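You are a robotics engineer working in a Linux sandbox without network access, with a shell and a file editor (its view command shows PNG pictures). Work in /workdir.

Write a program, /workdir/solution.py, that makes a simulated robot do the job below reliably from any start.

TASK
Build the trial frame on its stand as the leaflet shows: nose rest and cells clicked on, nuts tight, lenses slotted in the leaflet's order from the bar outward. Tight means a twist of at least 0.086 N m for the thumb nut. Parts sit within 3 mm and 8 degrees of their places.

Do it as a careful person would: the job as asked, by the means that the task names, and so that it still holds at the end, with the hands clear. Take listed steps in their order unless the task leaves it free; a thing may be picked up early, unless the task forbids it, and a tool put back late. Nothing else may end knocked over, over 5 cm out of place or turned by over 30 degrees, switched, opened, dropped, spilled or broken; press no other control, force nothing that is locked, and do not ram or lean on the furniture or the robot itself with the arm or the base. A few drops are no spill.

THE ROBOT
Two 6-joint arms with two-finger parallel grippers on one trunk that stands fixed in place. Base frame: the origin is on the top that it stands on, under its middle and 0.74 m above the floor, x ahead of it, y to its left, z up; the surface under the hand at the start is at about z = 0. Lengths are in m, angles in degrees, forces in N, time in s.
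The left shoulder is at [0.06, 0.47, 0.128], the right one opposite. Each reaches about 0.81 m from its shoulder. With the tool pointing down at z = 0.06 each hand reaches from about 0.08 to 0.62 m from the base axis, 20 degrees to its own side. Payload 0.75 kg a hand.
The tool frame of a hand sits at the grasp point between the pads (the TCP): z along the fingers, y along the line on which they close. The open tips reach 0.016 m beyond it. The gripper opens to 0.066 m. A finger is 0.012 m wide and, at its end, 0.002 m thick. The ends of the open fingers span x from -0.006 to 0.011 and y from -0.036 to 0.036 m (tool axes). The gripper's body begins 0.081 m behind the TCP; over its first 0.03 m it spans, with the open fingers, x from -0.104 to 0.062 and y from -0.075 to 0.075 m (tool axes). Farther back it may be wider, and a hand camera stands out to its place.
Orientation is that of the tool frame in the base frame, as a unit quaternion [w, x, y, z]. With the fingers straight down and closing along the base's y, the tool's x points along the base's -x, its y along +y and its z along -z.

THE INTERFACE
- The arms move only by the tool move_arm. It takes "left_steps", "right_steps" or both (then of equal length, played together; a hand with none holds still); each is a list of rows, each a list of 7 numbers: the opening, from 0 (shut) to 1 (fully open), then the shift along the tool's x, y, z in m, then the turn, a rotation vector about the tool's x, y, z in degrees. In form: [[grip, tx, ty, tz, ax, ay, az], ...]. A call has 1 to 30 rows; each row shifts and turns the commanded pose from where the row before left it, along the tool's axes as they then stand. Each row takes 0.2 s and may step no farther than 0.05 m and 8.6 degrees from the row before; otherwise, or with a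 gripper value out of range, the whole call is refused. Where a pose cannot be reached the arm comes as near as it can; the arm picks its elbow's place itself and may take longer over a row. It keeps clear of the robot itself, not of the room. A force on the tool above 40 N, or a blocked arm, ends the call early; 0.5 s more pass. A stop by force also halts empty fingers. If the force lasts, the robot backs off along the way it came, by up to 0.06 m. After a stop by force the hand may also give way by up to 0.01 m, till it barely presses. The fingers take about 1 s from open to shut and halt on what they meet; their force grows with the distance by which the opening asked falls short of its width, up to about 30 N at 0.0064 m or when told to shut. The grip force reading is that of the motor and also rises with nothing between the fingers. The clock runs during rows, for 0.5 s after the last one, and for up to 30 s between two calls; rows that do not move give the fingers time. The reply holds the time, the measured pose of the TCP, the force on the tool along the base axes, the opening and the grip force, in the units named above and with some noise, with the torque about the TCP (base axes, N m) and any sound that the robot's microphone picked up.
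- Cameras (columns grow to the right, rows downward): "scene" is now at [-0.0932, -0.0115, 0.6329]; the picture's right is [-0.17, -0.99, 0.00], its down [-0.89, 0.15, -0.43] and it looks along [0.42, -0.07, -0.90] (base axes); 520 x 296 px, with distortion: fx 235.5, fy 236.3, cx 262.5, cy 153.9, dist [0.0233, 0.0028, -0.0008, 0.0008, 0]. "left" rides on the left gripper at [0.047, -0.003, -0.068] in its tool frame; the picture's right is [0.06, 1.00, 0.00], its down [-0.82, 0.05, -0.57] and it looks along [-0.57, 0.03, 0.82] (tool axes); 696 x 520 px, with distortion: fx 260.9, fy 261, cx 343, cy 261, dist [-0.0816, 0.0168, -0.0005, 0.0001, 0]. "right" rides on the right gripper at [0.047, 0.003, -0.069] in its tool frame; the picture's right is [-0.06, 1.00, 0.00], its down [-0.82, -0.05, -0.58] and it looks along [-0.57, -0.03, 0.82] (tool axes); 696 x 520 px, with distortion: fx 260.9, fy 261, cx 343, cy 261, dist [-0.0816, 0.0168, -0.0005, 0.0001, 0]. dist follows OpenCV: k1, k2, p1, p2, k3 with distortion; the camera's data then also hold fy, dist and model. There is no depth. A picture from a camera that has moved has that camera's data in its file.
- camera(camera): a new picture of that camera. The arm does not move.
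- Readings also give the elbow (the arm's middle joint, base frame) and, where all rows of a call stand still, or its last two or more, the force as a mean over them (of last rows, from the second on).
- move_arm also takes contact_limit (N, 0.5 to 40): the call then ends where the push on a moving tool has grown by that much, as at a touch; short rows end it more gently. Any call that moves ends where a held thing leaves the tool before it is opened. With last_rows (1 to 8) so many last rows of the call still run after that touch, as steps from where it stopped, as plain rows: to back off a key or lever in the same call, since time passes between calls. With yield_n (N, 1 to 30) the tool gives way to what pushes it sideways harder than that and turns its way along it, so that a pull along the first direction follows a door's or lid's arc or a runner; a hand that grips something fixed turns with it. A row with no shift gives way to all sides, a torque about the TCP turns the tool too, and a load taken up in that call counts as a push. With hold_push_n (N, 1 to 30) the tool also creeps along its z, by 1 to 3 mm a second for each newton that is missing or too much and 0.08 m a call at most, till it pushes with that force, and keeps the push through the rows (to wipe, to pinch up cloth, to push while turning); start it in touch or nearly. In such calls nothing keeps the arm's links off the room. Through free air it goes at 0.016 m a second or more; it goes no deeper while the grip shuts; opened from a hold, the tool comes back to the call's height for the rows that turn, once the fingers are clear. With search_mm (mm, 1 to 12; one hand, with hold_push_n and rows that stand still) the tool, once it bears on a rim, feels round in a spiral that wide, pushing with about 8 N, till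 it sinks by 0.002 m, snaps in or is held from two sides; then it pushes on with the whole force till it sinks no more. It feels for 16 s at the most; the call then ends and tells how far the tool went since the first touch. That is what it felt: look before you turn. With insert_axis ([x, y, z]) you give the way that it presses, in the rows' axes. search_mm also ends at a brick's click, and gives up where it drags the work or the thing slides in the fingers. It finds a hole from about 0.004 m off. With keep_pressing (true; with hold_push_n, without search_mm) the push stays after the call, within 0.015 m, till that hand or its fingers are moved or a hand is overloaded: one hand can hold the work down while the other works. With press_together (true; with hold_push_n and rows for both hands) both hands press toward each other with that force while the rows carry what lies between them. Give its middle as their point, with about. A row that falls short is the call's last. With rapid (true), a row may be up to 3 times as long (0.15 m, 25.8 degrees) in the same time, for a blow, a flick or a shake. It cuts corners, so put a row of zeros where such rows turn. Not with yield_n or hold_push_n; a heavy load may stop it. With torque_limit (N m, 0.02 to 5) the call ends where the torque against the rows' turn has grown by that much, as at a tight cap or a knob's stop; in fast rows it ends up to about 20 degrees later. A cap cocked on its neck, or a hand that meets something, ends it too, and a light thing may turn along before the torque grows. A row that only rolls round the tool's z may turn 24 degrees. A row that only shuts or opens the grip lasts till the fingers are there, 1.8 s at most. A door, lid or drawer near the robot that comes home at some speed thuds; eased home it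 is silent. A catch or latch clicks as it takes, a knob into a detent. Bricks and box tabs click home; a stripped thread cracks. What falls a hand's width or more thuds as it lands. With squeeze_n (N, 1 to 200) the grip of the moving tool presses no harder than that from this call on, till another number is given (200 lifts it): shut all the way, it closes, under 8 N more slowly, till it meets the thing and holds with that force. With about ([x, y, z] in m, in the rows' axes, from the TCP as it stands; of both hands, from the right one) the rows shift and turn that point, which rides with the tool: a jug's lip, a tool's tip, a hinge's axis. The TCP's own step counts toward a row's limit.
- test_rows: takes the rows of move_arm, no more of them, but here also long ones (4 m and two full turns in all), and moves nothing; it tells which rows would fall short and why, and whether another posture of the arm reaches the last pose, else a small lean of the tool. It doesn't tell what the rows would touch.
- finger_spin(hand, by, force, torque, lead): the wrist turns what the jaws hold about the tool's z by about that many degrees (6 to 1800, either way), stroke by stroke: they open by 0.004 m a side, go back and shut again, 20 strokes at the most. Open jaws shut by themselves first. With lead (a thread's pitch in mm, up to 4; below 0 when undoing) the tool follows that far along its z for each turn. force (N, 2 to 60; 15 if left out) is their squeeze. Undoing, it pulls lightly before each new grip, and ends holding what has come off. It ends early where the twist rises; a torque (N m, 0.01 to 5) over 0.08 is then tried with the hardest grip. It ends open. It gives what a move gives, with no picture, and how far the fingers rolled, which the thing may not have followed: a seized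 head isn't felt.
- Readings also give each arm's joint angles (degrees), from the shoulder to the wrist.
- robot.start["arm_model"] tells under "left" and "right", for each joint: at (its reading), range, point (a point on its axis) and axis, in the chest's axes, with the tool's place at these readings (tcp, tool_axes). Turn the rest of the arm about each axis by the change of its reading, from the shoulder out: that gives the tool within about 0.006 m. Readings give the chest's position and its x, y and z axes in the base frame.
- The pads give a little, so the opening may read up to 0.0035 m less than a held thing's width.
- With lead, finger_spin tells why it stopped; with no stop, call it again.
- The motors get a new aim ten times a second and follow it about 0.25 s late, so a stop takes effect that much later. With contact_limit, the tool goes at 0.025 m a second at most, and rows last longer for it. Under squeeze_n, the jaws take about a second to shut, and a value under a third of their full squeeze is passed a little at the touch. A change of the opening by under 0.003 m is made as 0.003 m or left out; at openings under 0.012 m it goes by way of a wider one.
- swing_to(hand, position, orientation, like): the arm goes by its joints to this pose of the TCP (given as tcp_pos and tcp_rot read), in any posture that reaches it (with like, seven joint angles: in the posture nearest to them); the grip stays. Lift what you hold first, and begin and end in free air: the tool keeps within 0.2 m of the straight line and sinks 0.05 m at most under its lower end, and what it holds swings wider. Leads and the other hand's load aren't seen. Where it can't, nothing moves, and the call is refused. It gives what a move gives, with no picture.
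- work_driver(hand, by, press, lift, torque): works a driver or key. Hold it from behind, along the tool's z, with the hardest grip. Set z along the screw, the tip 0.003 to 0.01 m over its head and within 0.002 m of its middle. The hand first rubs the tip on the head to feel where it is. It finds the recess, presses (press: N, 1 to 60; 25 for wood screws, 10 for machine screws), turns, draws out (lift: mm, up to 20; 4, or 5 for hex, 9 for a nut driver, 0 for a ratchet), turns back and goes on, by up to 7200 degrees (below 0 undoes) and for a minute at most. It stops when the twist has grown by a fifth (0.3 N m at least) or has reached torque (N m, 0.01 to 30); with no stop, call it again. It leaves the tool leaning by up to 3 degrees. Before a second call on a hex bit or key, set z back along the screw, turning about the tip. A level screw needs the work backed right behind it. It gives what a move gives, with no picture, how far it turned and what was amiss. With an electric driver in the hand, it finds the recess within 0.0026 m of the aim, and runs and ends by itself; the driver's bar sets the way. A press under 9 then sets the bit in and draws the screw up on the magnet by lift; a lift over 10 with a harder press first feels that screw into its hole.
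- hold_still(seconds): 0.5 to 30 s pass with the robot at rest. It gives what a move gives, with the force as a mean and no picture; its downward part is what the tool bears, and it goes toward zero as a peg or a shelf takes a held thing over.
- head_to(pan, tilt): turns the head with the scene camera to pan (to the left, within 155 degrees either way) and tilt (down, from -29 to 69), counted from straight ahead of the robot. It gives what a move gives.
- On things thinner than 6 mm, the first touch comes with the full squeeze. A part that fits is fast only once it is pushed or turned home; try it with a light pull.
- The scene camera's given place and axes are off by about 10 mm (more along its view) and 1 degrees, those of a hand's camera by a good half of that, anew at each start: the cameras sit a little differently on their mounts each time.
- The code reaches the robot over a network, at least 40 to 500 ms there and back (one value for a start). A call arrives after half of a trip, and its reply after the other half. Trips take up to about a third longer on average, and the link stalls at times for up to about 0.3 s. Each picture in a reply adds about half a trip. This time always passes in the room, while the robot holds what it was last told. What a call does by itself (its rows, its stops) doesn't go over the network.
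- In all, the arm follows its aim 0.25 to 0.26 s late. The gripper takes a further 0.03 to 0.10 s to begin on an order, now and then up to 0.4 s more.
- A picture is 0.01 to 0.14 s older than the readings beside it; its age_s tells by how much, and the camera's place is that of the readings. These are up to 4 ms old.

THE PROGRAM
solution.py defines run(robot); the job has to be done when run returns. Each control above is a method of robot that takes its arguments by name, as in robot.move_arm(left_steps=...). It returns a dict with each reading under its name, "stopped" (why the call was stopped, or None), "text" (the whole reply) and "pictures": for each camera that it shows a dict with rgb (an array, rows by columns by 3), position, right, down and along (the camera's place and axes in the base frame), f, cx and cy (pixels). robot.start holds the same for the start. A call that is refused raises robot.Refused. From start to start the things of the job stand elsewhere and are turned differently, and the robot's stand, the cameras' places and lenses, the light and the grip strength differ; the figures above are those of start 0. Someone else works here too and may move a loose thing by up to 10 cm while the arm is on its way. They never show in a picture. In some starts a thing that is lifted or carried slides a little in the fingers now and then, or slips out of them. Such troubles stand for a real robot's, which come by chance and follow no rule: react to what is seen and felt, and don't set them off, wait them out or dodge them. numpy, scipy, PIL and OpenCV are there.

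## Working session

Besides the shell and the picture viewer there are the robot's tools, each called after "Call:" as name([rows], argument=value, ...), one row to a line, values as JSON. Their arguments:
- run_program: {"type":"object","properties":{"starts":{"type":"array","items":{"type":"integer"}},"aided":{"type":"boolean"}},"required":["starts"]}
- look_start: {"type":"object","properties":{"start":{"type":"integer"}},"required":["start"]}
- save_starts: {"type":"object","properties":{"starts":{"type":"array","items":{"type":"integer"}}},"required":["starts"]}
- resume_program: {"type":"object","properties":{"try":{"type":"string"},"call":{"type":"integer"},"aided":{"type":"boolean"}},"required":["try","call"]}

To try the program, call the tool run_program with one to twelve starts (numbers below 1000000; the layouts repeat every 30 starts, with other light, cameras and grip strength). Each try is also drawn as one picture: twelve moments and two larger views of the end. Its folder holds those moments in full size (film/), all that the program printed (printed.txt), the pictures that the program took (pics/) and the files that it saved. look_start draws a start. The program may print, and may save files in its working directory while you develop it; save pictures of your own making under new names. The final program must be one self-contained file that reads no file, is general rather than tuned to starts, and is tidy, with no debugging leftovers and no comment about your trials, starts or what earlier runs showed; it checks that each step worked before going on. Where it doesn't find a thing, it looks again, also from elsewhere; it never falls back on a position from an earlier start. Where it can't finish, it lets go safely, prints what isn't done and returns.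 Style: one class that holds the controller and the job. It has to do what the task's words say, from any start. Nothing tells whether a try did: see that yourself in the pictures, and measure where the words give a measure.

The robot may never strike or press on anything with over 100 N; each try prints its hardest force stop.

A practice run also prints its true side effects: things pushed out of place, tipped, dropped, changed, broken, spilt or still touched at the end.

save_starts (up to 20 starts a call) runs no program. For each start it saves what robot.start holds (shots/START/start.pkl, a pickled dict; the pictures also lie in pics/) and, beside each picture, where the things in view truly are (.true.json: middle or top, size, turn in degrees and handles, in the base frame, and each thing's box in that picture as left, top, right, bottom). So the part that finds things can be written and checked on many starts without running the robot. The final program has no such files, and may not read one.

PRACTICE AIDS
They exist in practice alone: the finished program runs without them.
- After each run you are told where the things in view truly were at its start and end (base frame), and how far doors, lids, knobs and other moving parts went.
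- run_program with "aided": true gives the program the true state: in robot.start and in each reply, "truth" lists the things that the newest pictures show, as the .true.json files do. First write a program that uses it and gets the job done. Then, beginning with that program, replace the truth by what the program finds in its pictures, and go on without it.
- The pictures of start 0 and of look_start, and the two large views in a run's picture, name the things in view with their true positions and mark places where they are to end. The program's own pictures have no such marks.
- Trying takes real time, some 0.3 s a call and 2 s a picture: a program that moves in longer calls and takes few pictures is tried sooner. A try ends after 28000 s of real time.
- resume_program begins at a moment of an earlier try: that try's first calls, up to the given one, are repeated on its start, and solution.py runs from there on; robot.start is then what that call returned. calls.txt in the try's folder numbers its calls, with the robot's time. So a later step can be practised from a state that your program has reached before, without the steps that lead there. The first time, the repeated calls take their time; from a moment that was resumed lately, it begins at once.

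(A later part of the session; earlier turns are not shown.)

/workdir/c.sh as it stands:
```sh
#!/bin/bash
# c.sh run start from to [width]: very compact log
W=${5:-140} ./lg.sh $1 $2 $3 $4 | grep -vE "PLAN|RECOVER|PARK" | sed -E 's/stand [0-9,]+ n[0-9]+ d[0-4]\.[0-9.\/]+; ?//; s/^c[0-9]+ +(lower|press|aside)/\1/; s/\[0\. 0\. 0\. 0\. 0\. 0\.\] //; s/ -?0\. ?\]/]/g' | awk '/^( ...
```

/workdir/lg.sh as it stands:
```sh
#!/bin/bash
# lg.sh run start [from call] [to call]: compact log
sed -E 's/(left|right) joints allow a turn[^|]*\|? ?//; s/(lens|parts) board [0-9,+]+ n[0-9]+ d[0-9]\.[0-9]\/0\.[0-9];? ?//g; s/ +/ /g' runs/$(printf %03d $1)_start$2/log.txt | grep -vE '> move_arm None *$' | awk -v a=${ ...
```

Call:
run_program(starts=[31,32,33,34,36,39,49,50,51,54,47,52], aided=true)

```text
start 31: the program ran to its end; ended at 928 s after 596 calls; force stops 0; side effects: none; picture: runs/022_start31/film.png
truly, at the start (base frame, m): trial frame stand middle [0.244, -0.026, 0.041], turned -12.0 degrees; bridge bar middle [0.367, -0.31, 0.032], turned -109.0 degrees; side arm middle [0.321, 0.283, 0.033], turned -90.0 degrees; side arm middle [0.321, 0.245, 0.033], turned -90.0 degrees; minus sphere lens middle [0.301, -0.286, 0.038], turned -109.0 degrees; plus sphere lens middle [0.264, -0.208, 0.038], turned -109.0 degrees; minus cylinder lens middle [0.225, -0.326, 0.038], turned -109.0 degrees; plus cylinder lens middle [0.321, -0.227, 0.038], turned -109.0 degrees; filter lens middle [0.244, -0.267, 0.038], turned -109.0 degrees; prism lens middle [0.282, -0.345, 0.038], turned -109.0 degrees; nose rest middle [0.398, 0.201, 0.016], turned 69.0 degrees; lens cell middle [0.427, 0.125, 0.018], turned 141.0 degrees; thumb nut middle [0.21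, 0.174, 0.007], turned 89.0 degrees; lens cell middle [0.323, 0.148, 0.042], turned -90.0 degrees; thumb nut middle [0.252, 0.115, 0.014], turned 147.0 degrees; frame parts board middle [0.322, 0.203, 0.035], turned -90.0 degrees
truly, at the end (base frame, m): trial frame stand middle [0.244, -0.026, 0.041], turned -13.0 degrees; bridge bar middle [0.237, -0.055, 0.076], turned -13.0 degrees; side arm middle [0.319, -0.008, 0.067], turned -13.0 degrees; side arm middle [0.183, 0.023, 0.067], turned -14.0 degrees; minus sphere lens middle [0.301, -0.286, 0.038], turned -109.0 degrees; plus sphere lens middle [0.264, -0.208, 0.038], turned -109.0 degrees; minus cylinder lens middle [0.225, -0.326, 0.038], turned -109.0 degrees; plus cylinder lens middle [0.321, -0.227, 0.038], turned -109.0 degrees; filter lens middle [0.244, -0.267, 0.038], turned -109.0 degrees; prism lens middle [0.282, -0.345, 0.038], turned -109.0 degrees; nose rest middle [0.238, -0.049, 0.062], turned -12.0 degrees; lens cell middle [0.265, -0.073, 0.048], turned -13.0 degrees; thumb nut middle [0.363, -0.032, 0.006], turned 162.0 degrees; lens cell middle [0.203, -0.059, 0.048], turned -13.0 degrees; thumb nut middle [0.168, -0.039, 0.086], turned 54.0 degrees; orange t-shirt middle [0.302, 0.437, 0.028], its own corners (two of the hem, then the upper outer ends) [[0.239, 0.455, 0.002], [0.268, 0.368, 0.002], [0.298, 0.341, 0.001], [0.258, 0.519, 0.001]], the middle of its top edge [0.402, 0.416, 0.002], 20% lying open
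Not done: right nut, red lens, black lens, yellow lens, blue lens, green lens, white lens. Last trouble: the right nut does not show

start 32: the program ran to its end; ended at 1633 s after 1123 calls; force stops 0; side effects: none; picture: runs/022_start32/film.png
truly, at the start (base frame, m): trial frame stand middle [0.344, 0.017, 0.041], turned 77.0 degrees; bridge bar middle [0.379, -0.24, 0.032], turned -96.0 degrees; side arm middle [0.301, 0.327, 0.033], turned -86.0 degrees; side arm middle [0.304, 0.289, 0.033], turned -86.0 degrees; minus sphere lens middle [0.31, -0.231, 0.038], turned -96.0 degrees; plus sphere lens middle [0.256, -0.163, 0.038], turned -96.0 degrees; minus cylinder lens middle [0.244, -0.287, 0.038], turned -96.0 degrees; plus cylinder lens middle [0.316, -0.169, 0.038], turned -96.0 degrees; filter lens middle [0.25, -0.225, 0.038], turned -96.0 degrees; prism lens middle [0.303, -0.293, 0.038], turned -96.0 degrees; nose rest middle [0.225, 0.214, 0.016], turned -176.0 degrees; lens cell middle [0.379, 0.198, 0.042], turned -86.0 degrees; thumb nut middle [0.374, 0.248, 0.014], turned 131.0 degrees; lens cell middle [0.313, 0.193, 0.042], turned -86.0 degrees; thumb nut middle [0.317, 0.254, 0.014], turned 43.0 degrees; frame parts board middle [0.308, 0.248, 0.035], turned -86.0 degrees
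truly, at the end (base frame, m): trial frame stand middle [0.343, 0.02, 0.041], turned 78.0 degrees; bridge bar middle [0.372, 0.013, 0.076], turned 78.0 degrees; side arm middle [0.325, 0.095, 0.067], turned 77.0 degrees; minus sphere lens middle [0.377, -0.023, 0.051], turned 79.0 degrees; plus sphere lens middle [0.391, 0.041, 0.051], turned 78.0 degrees; minus cylinder lens middle [0.384, -0.024, 0.051], turned 79.0 degrees; plus cylinder lens middle [0.398, 0.038, 0.051], turned 78.0 degrees; filter lens middle [0.391, -0.025, 0.051], turned 78.0 degrees; prism lens middle [0.405, 0.037, 0.051], turned 78.0 degrees; nose rest middle [0.366, 0.014, 0.062], turned 80.0 degrees; lens cell middle [0.39, 0.042, 0.048], turned 78.0 degrees; thumb nut middle [0.386, 0.081, 0.086], turned -160.0 degrees; lens cell middle [0.376, -0.021, 0.048], turned 79.0 degrees; orange t-shirt middle [0.302, 0.487, 0.028], its own corners (two of the hem, then the upper outer ends) [[0.239, 0.505, 0.002], [0.268, 0.418, 0.002], [0.298, 0.391, 0.001], [0.258, 0.569, 0.001]], the middle of its top edge [0.402, 0.466, 0.002], 20% lying open; frame parts board middle [0.307, 0.248, 0.035], turned -86.0 degrees; trial lens board middle [0.318, -0.234, 0.012], turned -96.0 degrees

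start 33: the program ran to its end; ended at 979 s after 650 calls; force stops 0; side effects: none; picture: runs/022_start33/film.png
truly, at the start (base frame, m): trial frame stand middle [0.345, 0.017, 0.041], turned 74.0 degrees; bridge bar middle [0.394, -0.225, 0.032], turned -96.0 degrees; side arm middle [0.321, 0.333, 0.033], turned -90.0 degrees; side arm middle [0.321, 0.295, 0.033], turned -90.0 degrees; minus sphere lens middle [0.325, -0.216, 0.038], turned -96.0 degrees; plus sphere lens middle [0.271, -0.148, 0.038], turned -96.0 degrees; minus cylinder lens middle [0.258, -0.271, 0.038], turned -96.0 degrees; plus cylinder lens middle [0.331, -0.154, 0.038], turned -96.0 degrees; filter lens middle [0.265, -0.21, 0.038], turned -96.0 degrees; prism lens middle [0.318, -0.277, 0.038], turned -96.0 degrees; lens cell middle [0.38, 0.158, 0.02], turned -88.0 degrees; thumb nut middle [0.247, 0.251, 0.014], turned -90.0 degrees; lens cell middle [0.3, 0.198, 0.028], turned -170.0 degrees; thumb nut middle [0.344, 0.264, 0.014], turned -164.0 degrees; trial lens board middle [0.332, -0.219, 0.012], turned -96.0 degrees; frame parts board middle [0.322, 0.253, 0.035], turned -90.0 degrees
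truly, at the end (base frame, m): trial frame stand middle [0.346, 0.018, 0.041], turned 74.0 degrees; bridge bar middle [0.374, 0.009, 0.076], turned 74.0 degrees; side arm middle [0.333, 0.094, 0.067], turned 74.0 degrees; side arm middle [0.293, -0.04, 0.067], turned 73.0 degrees; nose rest middle [0.369, 0.01, 0.062], turned 73.0 degrees; lens cell middle [0.394, 0.036, 0.048], turned 73.0 degrees; lens cell middle [0.376, -0.025, 0.048], turned 74.0 degrees; thumb nut middle [0.373, 0.058, 0.014], turned 94.0 degrees; orange t-shirt middle [0.302, 0.487, 0.028], its own corners (two of the hem, then the upper outer ends) [[0.239, 0.505, 0.002], [0.268, 0.418, 0.002], [0.298, 0.391, 0.001], [0.258, 0.569, 0.001]], the middle of its top edge [0.402, 0.466, 0.002], 20% lying open; frame parts board middle [0.322, 0.254, 0.035], turned -90.0 degrees; trial lens board middle [0.332, -0.219, 0.012], turned -96.0 degrees
Not done: right nut, red lens, black lens, yellow lens, blue lens, green lens, white lens. Last trouble: the left nut does not go in

start 34: the program ran to its end; ended at 1531 s after 1036 calls; force stops 0; side effects: none; picture: runs/022_start34/film.png
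truly, at the start (base frame, m): trial frame stand middle [0.237, 0.022, 0.041], turned -158.0 degrees; bridge bar middle [0.378, -0.246, 0.032], turned -99.0 degrees; side arm middle [0.321, 0.333, 0.033], turned -90.0 degrees; side arm middle [0.321, 0.295, 0.033], turned -90.0 degrees; minus sphere lens middle [0.309, -0.233, 0.038], turned -99.0 degrees; plus sphere lens middle [0.26, -0.162, 0.038], turned -99.0 degrees; minus cylinder lens middle [0.24, -0.284, 0.038], turned -99.0 degrees; plus cylinder lens middle [0.32, -0.172, 0.038], turned -99.0 degrees; filter lens middle [0.25, -0.223, 0.038], turned -99.0 degrees; prism lens middle [0.299, -0.294, 0.038], turned -99.0 degrees; nose rest middle [0.334, 0.169, 0.016], turned -41.0 degrees; lens cell middle [0.392, 0.234, 0.028], turned 113.0 degrees; thumb nut middle [0.253, 0.231, 0.014], turned 8.0 degrees; lens cell middle [0.328, 0.242, 0.028], turned -93.0 degrees; thumb nut middle [0.223, 0.288, 0.014], turned 118.0 degrees; frame parts board middle [0.322, 0.253, 0.035], turned -90.0 degrees
truly, at the end (base frame, m): trial frame stand middle [0.235, 0.019, 0.041], turned -157.0 degrees; bridge bar middle [0.224, 0.046, 0.076], turned -157.0 degrees; side arm middle [0.184, -0.039, 0.067], turned -157.0 degrees; side arm middle [0.313, 0.014, 0.067], turned -157.0 degrees; minus sphere lens middle [0.254, 0.073, 0.05], turned -159.0 degrees; plus sphere lens middle [0.191, 0.047, 0.051], turned -157.0 degrees; minus cylinder lens middle [0.244, 0.077, 0.051], turned -158.0 degrees; plus cylinder lens middle [0.188, 0.053, 0.051], turned -157.0 degrees; filter lens middle [0.242, 0.083, 0.051], turned -158.0 degrees; prism lens middle [0.182, 0.058, 0.051], turned -157.0 degrees; nose rest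 middle [0.226, 0.041, 0.062], turned -156.0 degrees; lens cell middle [0.19, 0.045, 0.048], turned -157.0 degrees; thumb nut middle [0.288, 0.074, 0.086], turned 76.0 degrees; lens cell middle [0.249, 0.07, 0.048], turned -158.0 degrees; thumb nut middle [0.159, 0.019, 0.086], turned -165.0 degrees; orange t-shirt middle [0.302, 0.487, 0.028], its own corners (two of the hem, then the upper outer ends) [[0.239, 0.505, 0.002], [0.268, 0.418, 0.002], [0.298, 0.391, 0.001], [0.258, 0.569, 0.001]], the middle of its top edge [0.402, 0.466, 0.002], 20% lying open
Not done: red lens. Last trouble: the red lens is not between the fingers as it should be

start 36: the program ran to its end; ended at 1284 s after 1000 calls; force stops 0; side effects: none; picture: runs/022_start36/film.png
truly, at the start (base frame, m): trial frame stand middle [0.241, -0.077, 0.041], turned 155.0 degrees; bridge bar middle [0.379, -0.347, 0.032], turned -107.0 degrees; side arm middle [0.313, 0.24, 0.033], turned 80.0 degrees; side arm middle [0.327, 0.197, 0.033], turned -94.0 degrees; minus sphere lens middle [0.313, -0.325, 0.038], turned -107.0 degrees; plus sphere lens middle [0.273, -0.248, 0.038], turned -107.0 degrees; minus cylinder lens middle [0.238, -0.367, 0.038], turned -107.0 degrees; plus cylinder lens middle [0.331, -0.266, 0.038], turned -107.0 degrees; filter lens middle [0.255, -0.308, 0.038], turned -107.0 degrees; prism lens middle [0.295, -0.384, 0.038], turned -107.0 degrees; nose rest middle [0.396, 0.029, 0.012], turned -73.0 degrees; lens cell middle [0.405, 0.14, 0.028], turned 6.0 degrees; thumb nut middle [0.344, 0.158, 0.014], turned -77.0 degrees; lens cell middle [0.323, 0.1, 0.042], turned -94.0 degrees; thumb nut middle [0.4, 0.079, 0.014], turned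 32.0 degrees; frame parts board middle [0.326, 0.155, 0.035], turned -94.0 degrees
truly, at the end (base frame, m): trial frame stand middle [0.241, -0.077, 0.041], turned 155.0 degrees; bridge bar middle [0.255, -0.05, 0.076], turned 155.0 degrees; side arm middle [0.312, 0.239, 0.033], turned 80.0 degrees; side arm middle [0.298, -0.143, 0.073], turned 149.0 degrees; minus sphere lens middle [0.311, -0.325, 0.038], turned -107.0 degrees; plus sphere lens middle [0.272, -0.248, 0.038], turned -107.0 degrees; minus cylinder lens middle [0.236, -0.367, 0.038], turned -107.0 degrees; plus cylinder lens middle [0.329, -0.265, 0.038], turned -107.0 degrees; filter lens middle [0.254, -0.307, 0.038], turned -107.0 degrees; prism lens middle [0.293, -0.384, 0.038], turned -107.0 degrees; nose rest middle [0.252, -0.055, 0.062], turned 155.0 degrees; lens cell middle [0.23, -0.027, 0.048], turned 157.0 degrees; thumb nut middle [0.344, 0.157, 0.014], turned -77.0 degrees; lens cell middle [0.288, -0.053, 0.048], turned 155.0 degrees; thumb nut middle [0.4, 0.078, 0.014], turned 33.0 degrees; orange t-shirt middle [0.302, 0.387, 0.028], its own corners (two of the hem, then the upper outer ends) [[0.239, 0.405, 0.002], [0.268, 0.318, 0.002], [0.298, 0.291, 0.001], [0.258, 0.469, 0.001]], the middle of its top edge [0.402, 0.366, 0.002], 20% lying open
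Not done: left side arm, right side arm, left nut, right nut, red lens, black lens, yellow lens, blue lens, green lens, white lens. Last trouble: the right cell does not go in

start 39: the program ran to its end; ended at 2417 s after 1419 calls; force stops 0; side effects: trial prism is still touched; picture: runs/022_start39/film.png
truly, at the start (base frame, m): trial frame stand middle [0.229, -0.033, 0.041], turned -174.0 degrees; bridge bar middle [0.384, -0.294, 0.032], turned -100.0 degrees; side arm middle [0.321, 0.283, 0.033], turned -90.0 degrees; side arm middle [0.321, 0.245, 0.033], turned -90.0 degrees; minus sphere lens middle [0.315, -0.28, 0.038], turned -100.0 degrees; plus sphere lens middle [0.267, -0.209, 0.038], turned -100.0 degrees; minus cylinder lens middle [0.245, -0.331, 0.038], turned -100.0 degrees; plus cylinder lens middle [0.326, -0.219, 0.038], turned -100.0 degrees; filter lens middle [0.256, -0.27, 0.038], turned -100.0 degrees; prism lens middle [0.304, -0.341, 0.038], turned -100.0 degrees; nose rest middle [0.234, 0.113, 0.014], turned -102.0 degrees; lens cell middle [0.388, 0.197, 0.028], turned 19.0 degrees; thumb nut middle [0.259, 0.177, 0.014], turned 78.0 degrees; lens cell middle [0.421, 0.119, 0.019], turned 159.0 degrees; thumb nut middle [0.349, 0.113, 0.014], turned -62.0 degrees; frame parts board middle [0.322, 0.203, 0.035], turned -90.0 degrees
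truly, at the end (base frame, m): trial frame stand middle [0.229, -0.035, 0.041], turned -173.0 degrees; bridge bar middle [0.224, -0.006, 0.076], turned -173.0 degrees; side arm middle [0.302, -0.062, 0.067], turned -173.0 degrees; side arm middle [0.163, -0.078, 0.067], turned -173.0 degrees; minus sphere lens middle [0.256, 0.01, 0.051], turned -174.0 degrees; plus sphere lens middle [0.193, 0.003, 0.051], turned -174.0 degrees; minus cylinder lens middle [0.256, 0.018, 0.051], turned -174.0 degrees; plus cylinder lens middle [0.192, 0.009, 0.051], turned -173.0 degrees; filter lens middle [0.255, 0.024, 0.051], turned -174.0 degrees; prism lens middle [0.304, -0.34, 0.064], turned -101.0 degrees; nose rest middle [0.225, -0.012, 0.062], turned -173.0 degrees; lens cell middle [0.255, 0.009, 0.048], turned -174.0 degrees; lens cell middle [0.191, 0.001, 0.048], turned -173.0 degrees; trial lens board middle [0.322, -0.283, 0.012], turned -100.0 degrees; orange t-shirt middle [0.302, 0.437, 0.028], its own corners (two of the hem, then the upper outer ends) [[0.239, 0.455, 0.002], [0.268, 0.368, 0.002], [0.298, 0.341, 0.001], [0.258, 0.519, 0.001]], the middle of its top edge [0.402, 0.416, 0.002], 20% lying open; frame parts board middle [0.322, 0.203, 0.035], turned -90.0 degrees

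start 49: the program ran to its end; ended at 652 s after 345 calls; force stops 0; side effects: none; picture: runs/022_start49/film.png
truly, at the start (base frame, m): trial frame stand middle [0.335, 0.025, 0.041], turned 5.0 degrees; bridge bar middle [0.392, -0.22, 0.032], turned -91.0 degrees; side arm middle [0.322, 0.338, 0.034], turned -95.0 degrees; side arm middle [0.306, 0.301, 0.033], turned -91.0 degrees; minus sphere lens middle [0.322, -0.216, 0.038], turned -91.0 degrees; plus sphere lens middle [0.263, -0.153, 0.038], turned -91.0 degrees; minus cylinder lens middle [0.26, -0.277, 0.038], turned -91.0 degrees; plus cylinder lens middle [0.323, -0.154, 0.038], turned -91.0 degrees; filter lens middle [0.262, -0.215, 0.038], turned -91.0 degrees; prism lens middle [0.32, -0.278, 0.038], turned -91.0 degrees; nose rest middle [0.313, 0.261, 0.016], turned 93.0 degrees; lens cell middle [0.396, 0.204, 0.028], turned 76.0 degrees; thumb nut middle [0.248, 0.149, 0.007], turned -1.0 degrees; lens cell middle [0.305, 0.204, 0.042], turned -91.0 degrees; thumb nut middle [0.308, 0.137, 0.006], turned -179.0 degrees; frame parts board middle [0.306, 0.259, 0.035], turned -91.0 degrees
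truly, at the end (base frame, m): trial frame stand middle [0.335, 0.025, 0.041], turned 5.0 degrees; bridge bar middle [0.338, -0.011, 0.073], turned 5.0 degrees; side arm middle [0.322, 0.338, 0.034], turned -95.0 degrees; side arm middle [0.306, 0.3, 0.033], turned -91.0 degrees; minus sphere lens middle [0.322, -0.216, 0.038], turned -91.0 degrees; plus sphere lens middle [0.263, -0.153, 0.038], turned -91.0 degrees; plus cylinder lens middle [0.323, -0.154, 0.038], turned -91.0 degrees; filter lens middle [0.262, -0.215, 0.038], turned -91.0 degrees; prism lens middle [0.32, -0.278, 0.038], turned -91.0 degrees; nose rest middle [0.338, -0.005, 0.08], turned 3.0 degrees; lens cell middle [0.397, 0.204, 0.028], turned 76.0 degrees; thumb nut middle [0.248, 0.149, 0.007], turned -1.0 degrees; lens cell middle [0.158, -0.008, 0.032], turned 0.0 degrees; thumb nut middle [0.308, 0.137, 0.006], turned -179.0 degrees; orange t-shirt middle [0.302, 0.487, 0.028], its own corners (two of the hem, then the upper outer ends) [[0.239, 0.505, 0.002], [0.268, 0.418, 0.002], [0.298, 0.391, 0.001], [0.258, 0.569, 0.001]], the middle of its top edge [0.402, 0.466, 0.002], 20% lying open; frame parts board middle [0.306, 0.258, 0.035], turned -91.0 degrees
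Not done: bar, left cell, right cell, left side arm, right side arm, left nut, right nut, red lens, black lens, yellow lens, blue lens, green lens, white lens. Last trouble: the bar is not between the fingers as it should be

start 50: the program ran to its end; ended at 1826 s after 1207 calls; force stops 0; side effects: none; picture: runs/022_start50/film.png
truly, at the start (base frame, m): trial frame stand middle [0.337, 0.006, 0.041], turned -92.0 degrees; bridge bar middle [0.379, -0.238, 0.032], turned -99.0 degrees; side arm middle [0.321, 0.333, 0.033], turned -90.0 degrees; side arm middle [0.23, 0.268, 0.01], turned 91.0 degrees; minus sphere lens middle [0.311, -0.225, 0.038], turned -99.0 degrees; plus sphere lens middle [0.261, -0.155, 0.038], turned -99.0 degrees; plus cylinder lens middle [0.32, -0.164, 0.038], turned -99.0 degrees; filter lens middle [0.251, -0.216, 0.038], turned -99.0 degrees; prism lens middle [0.301, -0.286, 0.038], turned -99.0 degrees; nose rest middle [0.305, 0.132, 0.008], turned 15.0 degrees; lens cell middle [0.37, 0.203, 0.028], turned 149.0 degrees; thumb nut middle [0.253, 0.143, 0.007], turned 8.0 degrees; lens cell middle [0.411, 0.284, 0.02], turned -152.0 degrees; thumb nut middle [0.224, 0.302, 0.014], turned 153.0 degrees; trial lens board middle [0.318, -0.228, 0.012], turned -99.0 degrees; frame parts board middle [0.322, 0.253, 0.035], turned -90.0 degrees
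truly, at the end (base frame, m): trial frame stand middle [0.335, 0.003, 0.041], turned -92.0 degrees; bridge bar middle [0.305, 0.004, 0.076], turned -92.0 degrees; side arm middle [0.371, 0.071, 0.067], turned -92.0 degrees; side arm middle [0.366, -0.069, 0.067], turned -92.0 degrees; plus sphere lens middle [0.291, -0.029, 0.051], turned -93.0 degrees; plus cylinder lens middle [0.284, -0.026, 0.051], turned -93.0 degrees; filter lens middle [0.279, 0.038, 0.051], turned -92.0 degrees; lens cell middle [0.294, 0.036, 0.048], turned -92.0 degrees; thumb nut middle [0.302, -0.066, 0.086], turned 1.0 degrees; lens cell middle [0.292, -0.028, 0.048], turned -93.0 degrees; orange t-shirt middle [0.302, 0.487, 0.028], its own corners (two of the hem, then the upper outer ends) [[0.239, 0.505, 0.002], [0.268, 0.418, 0.002], [0.298, 0.391, 0.001], [0.258, 0.569, 0.001]], the middle of its top edge [0.402, 0.466, 0.002], 20% lying open; frame parts board middle [0.322, 0.253, 0.035], turned -90.0 degrees; trial lens board middle [0.318, -0.228, 0.012], turned -99.0 degrees

start 51: the program ran to its end; ended at 1761 s after 1186 calls; force stops 0; side effects: none; picture: runs/022_start51/film.png
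truly, at the start (base frame, m): trial frame stand middle [0.286, -0.041, 0.041], turned -94.0 degrees; bridge bar middle [0.408, -0.256, 0.032], turned -91.0 degrees; side arm middle [0.172, 0.286, 0.01], turned 0.0 degrees; side arm middle [0.306, 0.234, 0.033], turned -89.0 degrees; minus sphere lens middle [0.338, -0.252, 0.038], turned -91.0 degrees; plus sphere lens middle [0.279, -0.189, 0.038], turned -91.0 degrees; minus cylinder lens middle [0.276, -0.313, 0.038], turned -91.0 degrees; plus cylinder lens middle [0.339, -0.19, 0.038], turned -91.0 degrees; filter lens middle [0.278, -0.251, 0.038], turned -91.0 degrees; prism lens middle [0.336, -0.314, 0.038], turned -91.0 degrees; nose rest middle [0.323, 0.199, 0.016], turned 35.0 degrees; lens cell middle [0.376, 0.139, 0.042], turned -89.0 degrees; thumb nut middle [0.245, 0.151, 0.014], turned -155.0 degrees; lens cell middle [0.31, 0.137, 0.042], turned -89.0 degrees; thumb nut middle [0.273, 0.19, 0.014], turned -89.0 degrees; trial lens board middle [0.346, -0.254, 0.012], turned -91.0 degrees
truly, at the end (base frame, m): trial frame stand middle [0.285, -0.041, 0.041], turned -94.0 degrees; bridge bar middle [0.256, -0.04, 0.076], turned -94.0 degrees; side arm middle [0.315, -0.114, 0.067], turned -94.0 degrees; side arm middle [0.323, 0.026, 0.067], turned -93.0 degrees; minus sphere lens middle [0.245, -0.009, 0.051], turned -93.0 degrees; plus sphere lens middle [0.241, -0.073, 0.051], turned -93.0 degrees; minus cylinder lens middle [0.238, -0.006, 0.051], turned -93.0 degrees; plus cylinder lens middle [0.234, -0.071, 0.051], turned -93.0 degrees; filter lens middle [0.231, -0.009, 0.051], turned -93.0 degrees; prism lens middle [0.227, -0.072, 0.051], turned -93.0 degrees; nose rest middle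 [0.261, -0.04, 0.062], turned -95.0 degrees; lens cell middle [0.242, -0.071, 0.048], turned -93.0 degrees; thumb nut middle [0.251, -0.11, 0.086], turned -120.0 degrees; lens cell middle [0.246, -0.008, 0.048], turned -93.0 degrees; orange t-shirt middle [0.302, 0.437, 0.028], its own corners (two of the hem, then the upper outer ends) [[0.239, 0.455, 0.002], [0.267, 0.368, 0.002], [0.298, 0.341, 0.001], [0.258, 0.519, 0.001]], the middle of its top edge [0.401, 0.416, 0.002], 20% lying open; trial lens board middle [0.344, -0.255, 0.012], turned -91.0 degrees

start 54: the program ran to its end; ended at 1439 s after 873 calls; force stops 0; side effects: none; picture: runs/022_start54/film.png
truly, at the start (base frame, m): trial frame stand middle [0.313, 0.022, 0.041], turned -29.0 degrees; bridge bar middle [0.384, -0.207, 0.032], turned -90.0 degrees; side arm middle [0.32, 0.344, 0.033], turned -93.0 degrees; side arm middle [0.405, 0.292, 0.01], turned -87.0 degrees; minus sphere lens middle [0.314, -0.205, 0.038], turned -90.0 degrees; plus sphere lens middle [0.254, -0.143, 0.038], turned -90.0 degrees; minus cylinder lens middle [0.254, -0.267, 0.038], turned -90.0 degrees; plus cylinder lens middle [0.314, -0.143, 0.038], turned -90.0 degrees; filter lens middle [0.254, -0.205, 0.038], turned -90.0 degrees; prism lens middle [0.314, -0.267, 0.038], turned -90.0 degrees; nose rest middle [0.248, 0.201, 0.04], turned -93.0 degrees; lens cell middle [0.382, 0.206, 0.042], turned -93.0 degrees; lens cell middle [0.316, 0.209, 0.042], turned -93.0 degrees; thumb nut middle [0.283, 0.264, 0.014], turned -93.0 degrees; frame parts board middle [0.318, 0.264, 0.035], turned -93.0 degrees; trial lens board middle [0.322, -0.207, 0.012], turned -90.0 degrees
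truly, at the end (base frame, m): trial frame stand middle [0.314, 0.025, 0.041], turned -31.0 degrees; bridge bar middle [0.299, -0.001, 0.076], turned -31.0 degrees; side arm middle [0.272, 0.09, 0.067], turned -30.0 degrees; side arm middle [0.392, 0.019, 0.067], turned -31.0 degrees; minus sphere lens middle [0.264, 0.005, 0.051], turned -30.0 degrees; plus sphere lens middle [0.319, -0.027, 0.051], turned -30.0 degrees; minus cylinder lens middle [0.26, -0.001, 0.051], turned -30.0 degrees; plus cylinder lens middle [0.315, -0.033, 0.051], turned -30.0 degrees; filter lens middle [0.256, -0.007, 0.051], turned -30.0 degrees; prism lens middle [0.311, -0.039, 0.051], turned -30.0 degrees; nose rest middle [0.302, 0.004, 0.062], turned -30.0 degrees; lens cell middle [0.321, -0.027, 0.048], turned -30.0 degrees; thumb nut middle [0.359, -0.037, 0.086], turned 29.0 degrees; lens cell middle [0.266, 0.005, 0.048], turned -30.0 degrees; thumb nut middle [0.239, 0.035, 0.086], turned 115.0 degrees; orange t-shirt middle [0.302, 0.487, 0.028], its own corners (two of the hem, then the upper outer ends) [[0.239, 0.505, 0.002], [0.268, 0.418, 0.002], [0.298, 0.391, 0.001], [0.258, 0.569, 0.001]], the middle of its top edge [0.402, 0.466, 0.002], 20% lying open
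Not done: black lens. Last trouble: none

start 47: the program ran to its end; ended at 1304 s after 892 calls; force stops 0; side effects: none; picture: runs/022_start47/film.png
truly, at the start (base frame, m): trial frame stand middle [0.238, 0.028, 0.041], turned -105.0 degrees; bridge bar middle [0.39, -0.213, 0.032], turned -85.0 degrees; side arm middle [0.321, 0.333, 0.033], turned -90.0 degrees; side arm middle [0.321, 0.295, 0.033], turned -90.0 degrees; minus sphere lens middle [0.32, -0.217, 0.038], turned -85.0 degrees; plus sphere lens middle [0.255, -0.16, 0.038], turned -85.0 degrees; minus cylinder lens middle [0.266, -0.284, 0.038], turned -85.0 degrees; plus cylinder lens middle [0.315, -0.155, 0.038], turned -85.0 degrees; filter lens middle [0.261, -0.222, 0.038], turned -85.0 degrees; prism lens middle [0.326, -0.279, 0.038], turned -85.0 degrees; nose rest middle [0.298, 0.176, 0.016], turned -153.0 degrees; lens cell middle [0.355, 0.231, 0.028], turned -95.0 degrees; thumb nut middle [0.247, 0.251, 0.014], turned -90.0 degrees; lens cell middle [0.394, 0.122, 0.02], turned -33.0 degrees; thumb nut middle [0.417, 0.278, 0.014], turned -27.0 degrees; frame parts board middle [0.322, 0.253, 0.035], turned -90.0 degrees
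truly, at the end (base frame, m): trial frame stand middle [0.238, 0.028, 0.041], turned -105.0 degrees; bridge bar middle [0.21, 0.036, 0.076], turned -105.0 degrees; side arm middle [0.29, 0.087, 0.067], turned -105.0 degrees; side arm middle [0.253, -0.048, 0.067], turned -105.0 degrees; minus sphere lens middle [0.206, 0.072, 0.051], turned -105.0 degrees; plus sphere lens middle [0.189, 0.008, 0.051], turned -105.0 degrees; minus cylinder lens middle [0.199, 0.074, 0.051], turned -105.0 degrees; plus cylinder lens middle [0.183, 0.012, 0.051], turned -105.0 degrees; filter lens middle [0.192, 0.073, 0.051], turned -105.0 degrees; prism lens middle [0.177, 0.014, 0.051], turned -105.0 degrees; nose rest middle [0.216, 0.035, 0.062], turned -105.0 degrees; lens cell middle [0.191, 0.008, 0.048], turned -105.0 degrees; thumb nut middle [0.228, 0.104, 0.086], turned -113.0 degrees; lens cell middle [0.207, 0.07, 0.048], turned -105.0 degrees; thumb nut middle [0.192, -0.031, 0.086], turned 131.0 degrees; orange t-shirt middle [0.302, 0.487, 0.028], its own corners (two of the hem, then the upper outer ends) [[0.239, 0.505, 0.002], [0.268, 0.418, 0.002], [0.298, 0.391, 0.001], [0.258, 0.569, 0.001]], the middle of its top edge [0.402, 0.466, 0.002], 20% lying open

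start 52: the program ran to its end; ended at 871 s after 583 calls; force stops 0; side effects: none; picture: runs/022_start52/film.png
truly, at the start (base frame, m): trial frame stand middle [0.309, 0.008, 0.041], turned -90.0 degrees; bridge bar middle [0.384, -0.234, 0.032], turned -95.0 degrees; side arm middle [0.298, 0.335, 0.033], turned -90.0 degrees; side arm middle [0.298, 0.297, 0.033], turned -90.0 degrees; minus sphere lens middle [0.314, -0.226, 0.038], turned -95.0 degrees; plus sphere lens middle [0.26, -0.159, 0.038], turned -95.0 degrees; minus cylinder lens middle [0.249, -0.282, 0.038], turned -95.0 degrees; plus cylinder lens middle [0.32, -0.164, 0.038], turned -95.0 degrees; filter lens middle [0.254, -0.22, 0.038], turned -95.0 degrees; prism lens middle [0.309, -0.287, 0.038], turned -95.0 degrees; nose rest middle [0.234, 0.189, 0.04], turned -90.0 degrees; lens cell middle [0.391, 0.251, 0.028], turned 91.0 degrees; thumb nut middle [0.3, 0.218, 0.014], turned 91.0 degrees; lens cell middle [0.317, 0.167, 0.02], turned -115.0 degrees; thumb nut middle [0.265, 0.253, 0.014], turned -90.0 degrees; frame parts board middle [0.3, 0.255, 0.035], turned -90.0 degrees
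truly, at the end (base frame, m): trial frame stand middle [0.309, 0.008, 0.041], turned -90.0 degrees; bridge bar middle [0.279, 0.009, 0.076], turned -90.0 degrees; side arm middle [0.342, -0.062, 0.067], turned -91.0 degrees; side arm middle [0.343, 0.078, 0.067], turned -91.0 degrees; minus sphere lens middle [0.314, -0.226, 0.038], turned -95.0 degrees; plus sphere lens middle [0.26, -0.159, 0.038], turned -95.0 degrees; filter lens middle [0.255, -0.22, 0.038], turned -95.0 degrees; prism lens middle [0.309, -0.287, 0.038], turned -95.0 degrees; nose rest middle [0.284, 0.009, 0.062], turned -90.0 degrees; lens cell middle [0.267, 0.041, 0.048], turned -90.0 degrees; thumb nut middle [0.339, 0.009, 0.015], turned 42.0 degrees; lens cell middle [0.267, -0.023, 0.048], turned -90.0 degrees; thumb nut middle [0.279, 0.079, 0.086], turned 51.0 degrees; orange t-shirt middle [0.302, 0.487, 0.028], its own corners (two of the hem, then the upper outer ends) [[0.239, 0.505, 0.002], [0.267, 0.418, 0.002], [0.298, 0.391, 0.001], [0.258, 0.569, 0.001]], the middle of its top edge [0.401, 0.466, 0.002], 20% lying open; frame parts board middle [0.299, 0.257, 0.035], turned -90.0 degrees; trial lens board middle [0.322, -0.228, 0.012], turned -95.0 degrees
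Not done: right nut, red lens, black lens, yellow lens, blue lens, green lens, white lens. Last trouble: none
```

```bash
cd /workdir; for s in 31 33 52; do echo == $s; ./lg.sh 22 $s | grep -E "SETBACK|INSERT|PICK|RUN_DOWN|TIGHTEN|twists|EXAMINE|LOSE|FIND|SKIP|LAY|HAND_OVER|REVIEW|SET_AS|MAKE" | sed -n '/nut/,$p' | cut -c1-110 | sed -E 's/grasp.*//; s/\[0\. .*//' | tr '\n' ';' ; echo; done
```

```text
== 31
c353 EXAMINE left nut;c359 PICK right left nut ;c373 INSERT right left nut [ 0. 0. 0. 0. 0. 90.] 29.60;c391 RUN_DOWN left nut;c415 RUN_DOWN left nut;c437 TIGHTEN left nut;c485 twists 34 1 4 5 -1 -3 -1 2 1 -1 3 -1 4 4 3 3 -0 -1 5 3 6 1 4 4 6 8 3 -1 4 7 8 11 11 11 16 [-0.7 -6.2 3.9];c488 EXAMINE right nut;c495 MAKE_WAY right nut;c495 EXAMINE right nut;c501 PICK left right nut ;c504 SETBACK the right nut does not show;c506 EXAMINE right nut;c512 PICK left right nut ;c514 SETBACK the right nut does not show;c515 EXAMINE right nut;c521 PICK left right nut ;c536 INSERT left right nut ;c555 EXAMINE right nut;c562 LOSE right nut;c562 FIND right nut;c568 EXAMINE right nut;c574 MAKE_WAY right nut;c574 EXAMINE right nut;c580 MAKE_WAY right nut;c580 EXAMINE right nut;c586 MAKE_WAY right nut;c586 EXAMINE right nut;c592 MAKE_WAY right nut;
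== 33
c394 PICK left left nut ;c408 INSERT left left nut [ 0. 0. 0. 0. 0. 150.] 29.60;c422 SETBACK the left nut does not go in;c423 INSERT left left nut [ 0. 0. 0. 0. 0. 150.] 29.60;c438 SETBACK the left nut does not go in;c439 INSERT left left nut [ 0. 0. 0. 0. 0. 150.] 29.60;c451 SETBACK the left nut does not go in;c452 INSERT left left nut [ 0. 0. 0. 0. 0. 150.] 29.60;c463 SETBACK the left nut does not go in;c464 INSERT left left nut [ 0. 0. 0. 0. 0. 150.] 29.60;c481 RUN_DOWN left nut;c513 RUN_DOWN left nut;c534 TIGHTEN left nut;c556 twists 9 3 9 5 8 8 8 10 12 21 [ 2.4 4.2 -0.4];c559 EXAMINE right nut;c565 PICK left right nut ;c579 INSERT left right nut ;c600 EXAMINE right nut;c606 LOSE right nut;c606 FIND right nut;c612 EXAMINE right nut;c618 MAKE_WAY right nut;c618 EXAMINE right nut;c624 MAKE_WAY right nut;c624 EXAMINE right nut;c630 MAKE_WAY right nut;c630 EXAMINE right nut;c636 MAKE_WAY right nut;c636 EXAMINE right nut;c642 MAKE_WAY right nut;c642 EXAMINE right nut;
== 52
c368 PICK left left nut ;c382 INSERT left left nut [ 0. 0. 0. 0. 0. 150.] 29.60;c406 RUN_DOWN left nut;c429 RUN_DOWN left nut;c449 TIGHTEN left nut;c480 twists 18 0 3 -1 4 5 5 4 4 9 6 8 10 -2 1 3 13 13 15 [ 0.8 -2.9 -0.3];c483 EXAMINE right nut;c489 LOSE right nut;c489 FIND right nut;c495 EXAMINE right nut;c501 PICK left right nut ;c516 INSERT left right nut ;c535 EXAMINE right nut;c544 LOSE right nut;c544 FIND right nut;c550 EXAMINE right nut;c557 MAKE_WAY right nut;c557 EXAMINE right nut;c563 MAKE_WAY right nut;c563 EXAMINE right nut;c569 MAKE_WAY right nut;c569 EXAMINE right nut;c575 MAKE_WAY right nut;c575 EXAMINE right nut;c581 MAKE_WAY right nut;
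```

```bash
cd /workdir && ./c.sh 22 31 521 562 150; echo; echo; ./c.sh 22 33 565 606 150; echo; echo;  ./c.sh 22 52 501 540 150; echo; echo; ./c.sh 22 33 394 481 150
```

```text
c521 #112 L stand 61,61 n426 d0.6/0.2
c521 best right nut 1 0.34 [205.4 170.4 5.2] up [0. 0.9 0.4]
c521 best right nut 24 0.49 [206.9 170.9 7.8] up [-0. 1.]
c521 PICK left right nut grasp[0. 0. 8.5]z[ 0. -0.7 -0.7]y[-1. 0.] 39.60
c523 #113 L right nut 58,58 n52 d0.3/0.3
c525 #114 L right nut 52,53 n70 d0.7/0.7
aside [0.5]; lower -1.00 0.52 [-2.1 0.9 8. ] [0.2 0.1]; lower -4.00 0.31 [-6.5 6.6 17.3] [0.1 0.3]; c534 opening 14.00
c536 #115 L right nut 40,57 n47 d3.6/18.1
c536 INSERT left right nut 29.60
c538 #116 L right nut 63,63 n52 d0.3/0.6; bar 39,34 n167 d0.7/0.9
c540 #117 L right nut 66,65 n52 d0.0/0.3; bar 45,47 n169 d0.2/0.2
c546 #118 L right nut 66,66 n52 d0.0/0.1; bar 49,50 n188 d0.3/0.2
aside [0.6]; lower 6.63 7.22 [-1. 3.8 0.9] [ 0.6 -0.3]; lower 3.63 6.34 [ 0.3 -1.4 2.3] [0.2 1.4]; lower 0.63 4.84 [ 2.5 -4.6 -1.2] [-0.9 0.8]; lower -2.37 4.68 [ 3.1 -3.2 3.1] [-0.7 1.4]; lower -5.37 4.50 [ 4.9 -7.2 6. ] [-0.6 1.6]; c555 #119 L bar 47,47 n136 d0.6/0.1; !right nut 3,2 n59
c555 sits False [0. 0. 4.2] 0.00 [4.2]
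c555 EXAMINE right nut
c558 #120 R stand 63,64 n342 d0.6/0.1
c560 #121 R 
c562 #122 R 
c562 LOSE right nut
c562 FIND right nut
c562 SEARCH [right nut] [301.9 -74.4] 130


c565 #115 L 
c565 best right nut 1 0.71 [342. 266.2 14.1] up [ 0. -0. 1.]
c565 best right nut 24 0.74 [342. 266.3 14.2] up [-0. 0. 1.]
c565 PICK left right nut grasp[0. 0. 8.5]z[ 0. -0. -1.]y[1. 0.] [ 0. 0. 0. 0. 0. 120.] 39.60
c567 #116 L right nut 59,64 n48 d0.3/1.4
c569 #117 L !lens board 31,23+3 n72; right nut 63,69 n73 d0.8/1.1
aside [0.4]; lower -0.32 -0.01 [0.6 0.8 2.8] [0.1 0.5]; c577 opening 14.00
c579 #118 L !lens board 16,23+3 n116; right nut 63,62 n50 d0.1/0.7
c579 INSERT left right nut 29.60
c582 #119 L right nut 43,49 n52 d0.4/0.7; bar 52,54 n282 d0.5/0.6
c584 #120 L right nut 43,51 n51 d7.8/20.5; bar 51,52 n308 d0.5/0.3
c590 #121 L !lens board 56 n54; right nut 54,56 n51 d0.8/0.4; bar 48,52 n242 d0.4/0.1
aside [0.6]; lower 5.58 4.13 [ 3.7 -4. 2.2] [-0.5 0.4]; lower 2.58 3.35 [ 6.4 -6.3 0.6] [-0.2 0.3]; lower -0.42 0.30 [ 11.8 -11.7 2.8] [0.2 0.5]; lower -3.42 0.16 [ 3.9 -3.6 0.1] [-0.4 -0.3]; lower -6.42 -0.01 [ 0.7 -1.3 -0.7] [-0.6 -0.1]; lower -9.41 0.09 [ 6. -5.4 4.8] [-0.9 0.3]; c600 #122 L bar 45,51 n208 d0.3/0.1; !right nut 2,3 n59
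c600 sits False [-0. -0. 4.2] 0.00 [4.2]
c600 EXAMINE right nut
c602 #123 L 
c604 #124 L 
c606 #125 L 
c606 LOSE right nut
c606 FIND right nut
c606 SEARCH [right nut] [392.9 77.9] 130


c501 #101 L stand 71,71 n298 d0.7/0.1
c501 best right nut 1 0.70 [301.7 297.9 14.3] up [0. 0. 1.]
c501 best right nut 16 0.71 [301.8 297.9 14.2] up [0. 0. 1.]
c501 PICK left right nut grasp[0. 0. 8.5]z[ 0. 0.3 -1. ]y[1. 0.] [ 0. 0. 0. 0. 0. 90.] 39.60
c503 #102 L right nut 66,67 n45 d0.3/1.0
c505 #103 L right nut 58,62 n57 d0.3/0.6
aside [0.5]; lower -0.63 0.62 [-0.3 -0.8 2.6] [-0.3 0.2]; lower -1.43 -0.76 [0.9 0.4 2.1] [ 0.1 -0.1]; c514 opening 14.70
c516 #104 L right nut 50,53 n53 d0.1/0.5
c516 INSERT left right nut 29.60
c518 #105 L right nut 40,50 n53 d1.5/13.0; bar 54,58 n287 d0.3/0.7
c520 #106 L right nut 50,49 n48 d0.0/0.5; bar 53,53 n183 d0.4/0.2
c526 #107 L right nut 51,55 n48 d0.1/1.1; bar 52,54 n188 d0.5/0.3
aside [0.7]; lower 6.69 7.20 [-1.5 8.8 -1. ] [-0.6 1.3]; lower 3.69 5.94 [ 2. -11.5 3.3] [-1.1 0.7]; lower 0.69 5.95 [ 1.2 -4.1 -0.1] [-1.1 0.8]; lower -2.31 5.86 [ 1.4 -9.8 4.8] [-0.8 0.8]; lower -5.31 5.78 [ 1.8 -10.3 7.9] [-0.4 0.6]; c535 #108 L bar 53,56 n166 d0.4/0.2; !right nut 2,3 n65
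c535 sits False [ 0. -0. 4.2] 0.00 [4.2]
c535 EXAMINE right nut
c540 #109 R stand 67,67 n471 d1.2/0.1


c394 #84 L !bar 33,46 n54; right side arm 72 n268 d0.5/0.6
c394 sits True [-0.1 0.3 0.1] 0.68 [0.2]
c394 PICK left left nut grasp[0. 0. 8.5]z[ 0. 0.3 -1. ]y[1. 0.] 39.60
c396 #85 L left nut 68,66 n45 d0.8/0.6
c398 #86 L left nut 70 n73 d0.1/1.1
aside [1.]; lower -0.66 -0.45 [ 0.6 -0.7 2.5] [-0.1 -0.6]; c406 opening 14.70
c408 #87 L left nut 55,59 n64 d0.3/1.2
c408 INSERT left left nut [ 0. 0. 0. 0. 0. 150.] 29.60
c410 #88 L left nut 33,42+10 n63 d1.2/5.8; !bar 21,17 n23
c412 #89 L left nut 42,44+10 n58 d0.6/0.6; !bar 17,21 n13
c418 #90 L left nut 43,45+10 n57 d0.2/0.5; !bar 17,20 n20
aside [0.5]; lower 6.74 7.65 [ 6.3 -10.2 1.6] [ 0.2 -0.]; lower 3.74 7.50 [ 1.8 -2.7 5.7] [-0.1 0.2]; lower 0.74 7.76 [ 4.3 -5.6 6.6] [-0.9 0.7 0.1]; lower -2.26 7.78 [ 2.9 -4.2 2.8] [-0.5 0.7 0.1]; c422 SETBACK the left nut does not go in
c423 INSERT left left nut [ 0. 0. 0. 0. 0. 150.] 29.60
c426 #91 L left nut 45,47 n60 d0.2/0.2; !bar 0,0 n0
c428 #92 L left nut 41,40+10 n61 d0.2/0.2; !bar 19,12 n14
c434 #93 L left nut 43,45+10 n61 d0.0/0.4; !bar 30,26 n22
aside [0.2]; lower 6.45 8.20 [ 6.2 -10. 1. ] [-0.1 0.4]; lower 3.45 8.08 [ 3.2 -5.3 3. ] [-0.2 0.4]; lower 0.45 8.05 [ 4.9 -7. 5.4] [-0.1 0.7]; lower -2.55 7.95 [ 4.4 -7. 8.6] [-0.1 1.]; c438 SETBACK the left nut does not go in
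c439 INSERT left left nut [ 0. 0. 0. 0. 0. 150.] 29.60
c441 #94 L left nut 50,49 n61 d0.2/0.2; !bar 0,0 n0
c443 #95 L left nut 44,48 n61 d0.1/0.2; !bar 19,25 n15
c449 #96 L left nut 43,46 n61 d0.1/0.3; !bar 19,26 n16
aside [0.3]; lower 6.55 8.70 [ 5.1 -9.2 1.2] [ 0.1 -0.1]; lower 3.55 8.44 [ 0.2 -0.9 9.8] [-1. 0.6 0.1]; c451 SETBACK the left nut does not go in
c452 INSERT left left nut [ 0. 0. 0. 0. 0. 150.] 29.60
c454 #97 L left nut 45,46 n61 d0.3/0.3; !bar 0,0 n0
c456 #98 L left nut 47,46 n62 d0.1/0.1; !bar 18,0 n14
c462 #99 L left nut 47,46 n63 d0.1/0.2; !bar 21,17 n17
aside [0.7]; lower 6.71 8.15 [ 2.1 -2.2 9.8] [-1.4 0.2 0.1]; c463 SETBACK the left nut does not go in
c464 INSERT left left nut [ 0. 0. 0. 0. 0. 150.] 29.60
c466 #100 L left nut 52,53 n63 d0.1/0.4; !bar 0,0 n0
c468 #101 L left nut 52,52 n63 d0.1/0.2; !bar 23,0 n14
c474 #102 L left nut 60,60 n59 d0.1/0.2; !bar 19,5 n12
aside [0.5]; lower 6.66 6.00 [ 3.3 -6.3 3.1] [ 0.4 -0.1]; lower 3.66 5.90 [0.3 0.5 7.6] [ 0.3 0.3]; lower 0.66 5.70 [ 1.5 -3.3 10.9] [-0.3 0.8 0.1]; c481 #103 L !bar 32,42 n29; left nut 71 n63 d1.8/2.9
c481 sits True [-0.1 0.4 4.9] 0.82 [4.9]
c481 RUN_DOWN left nut
```

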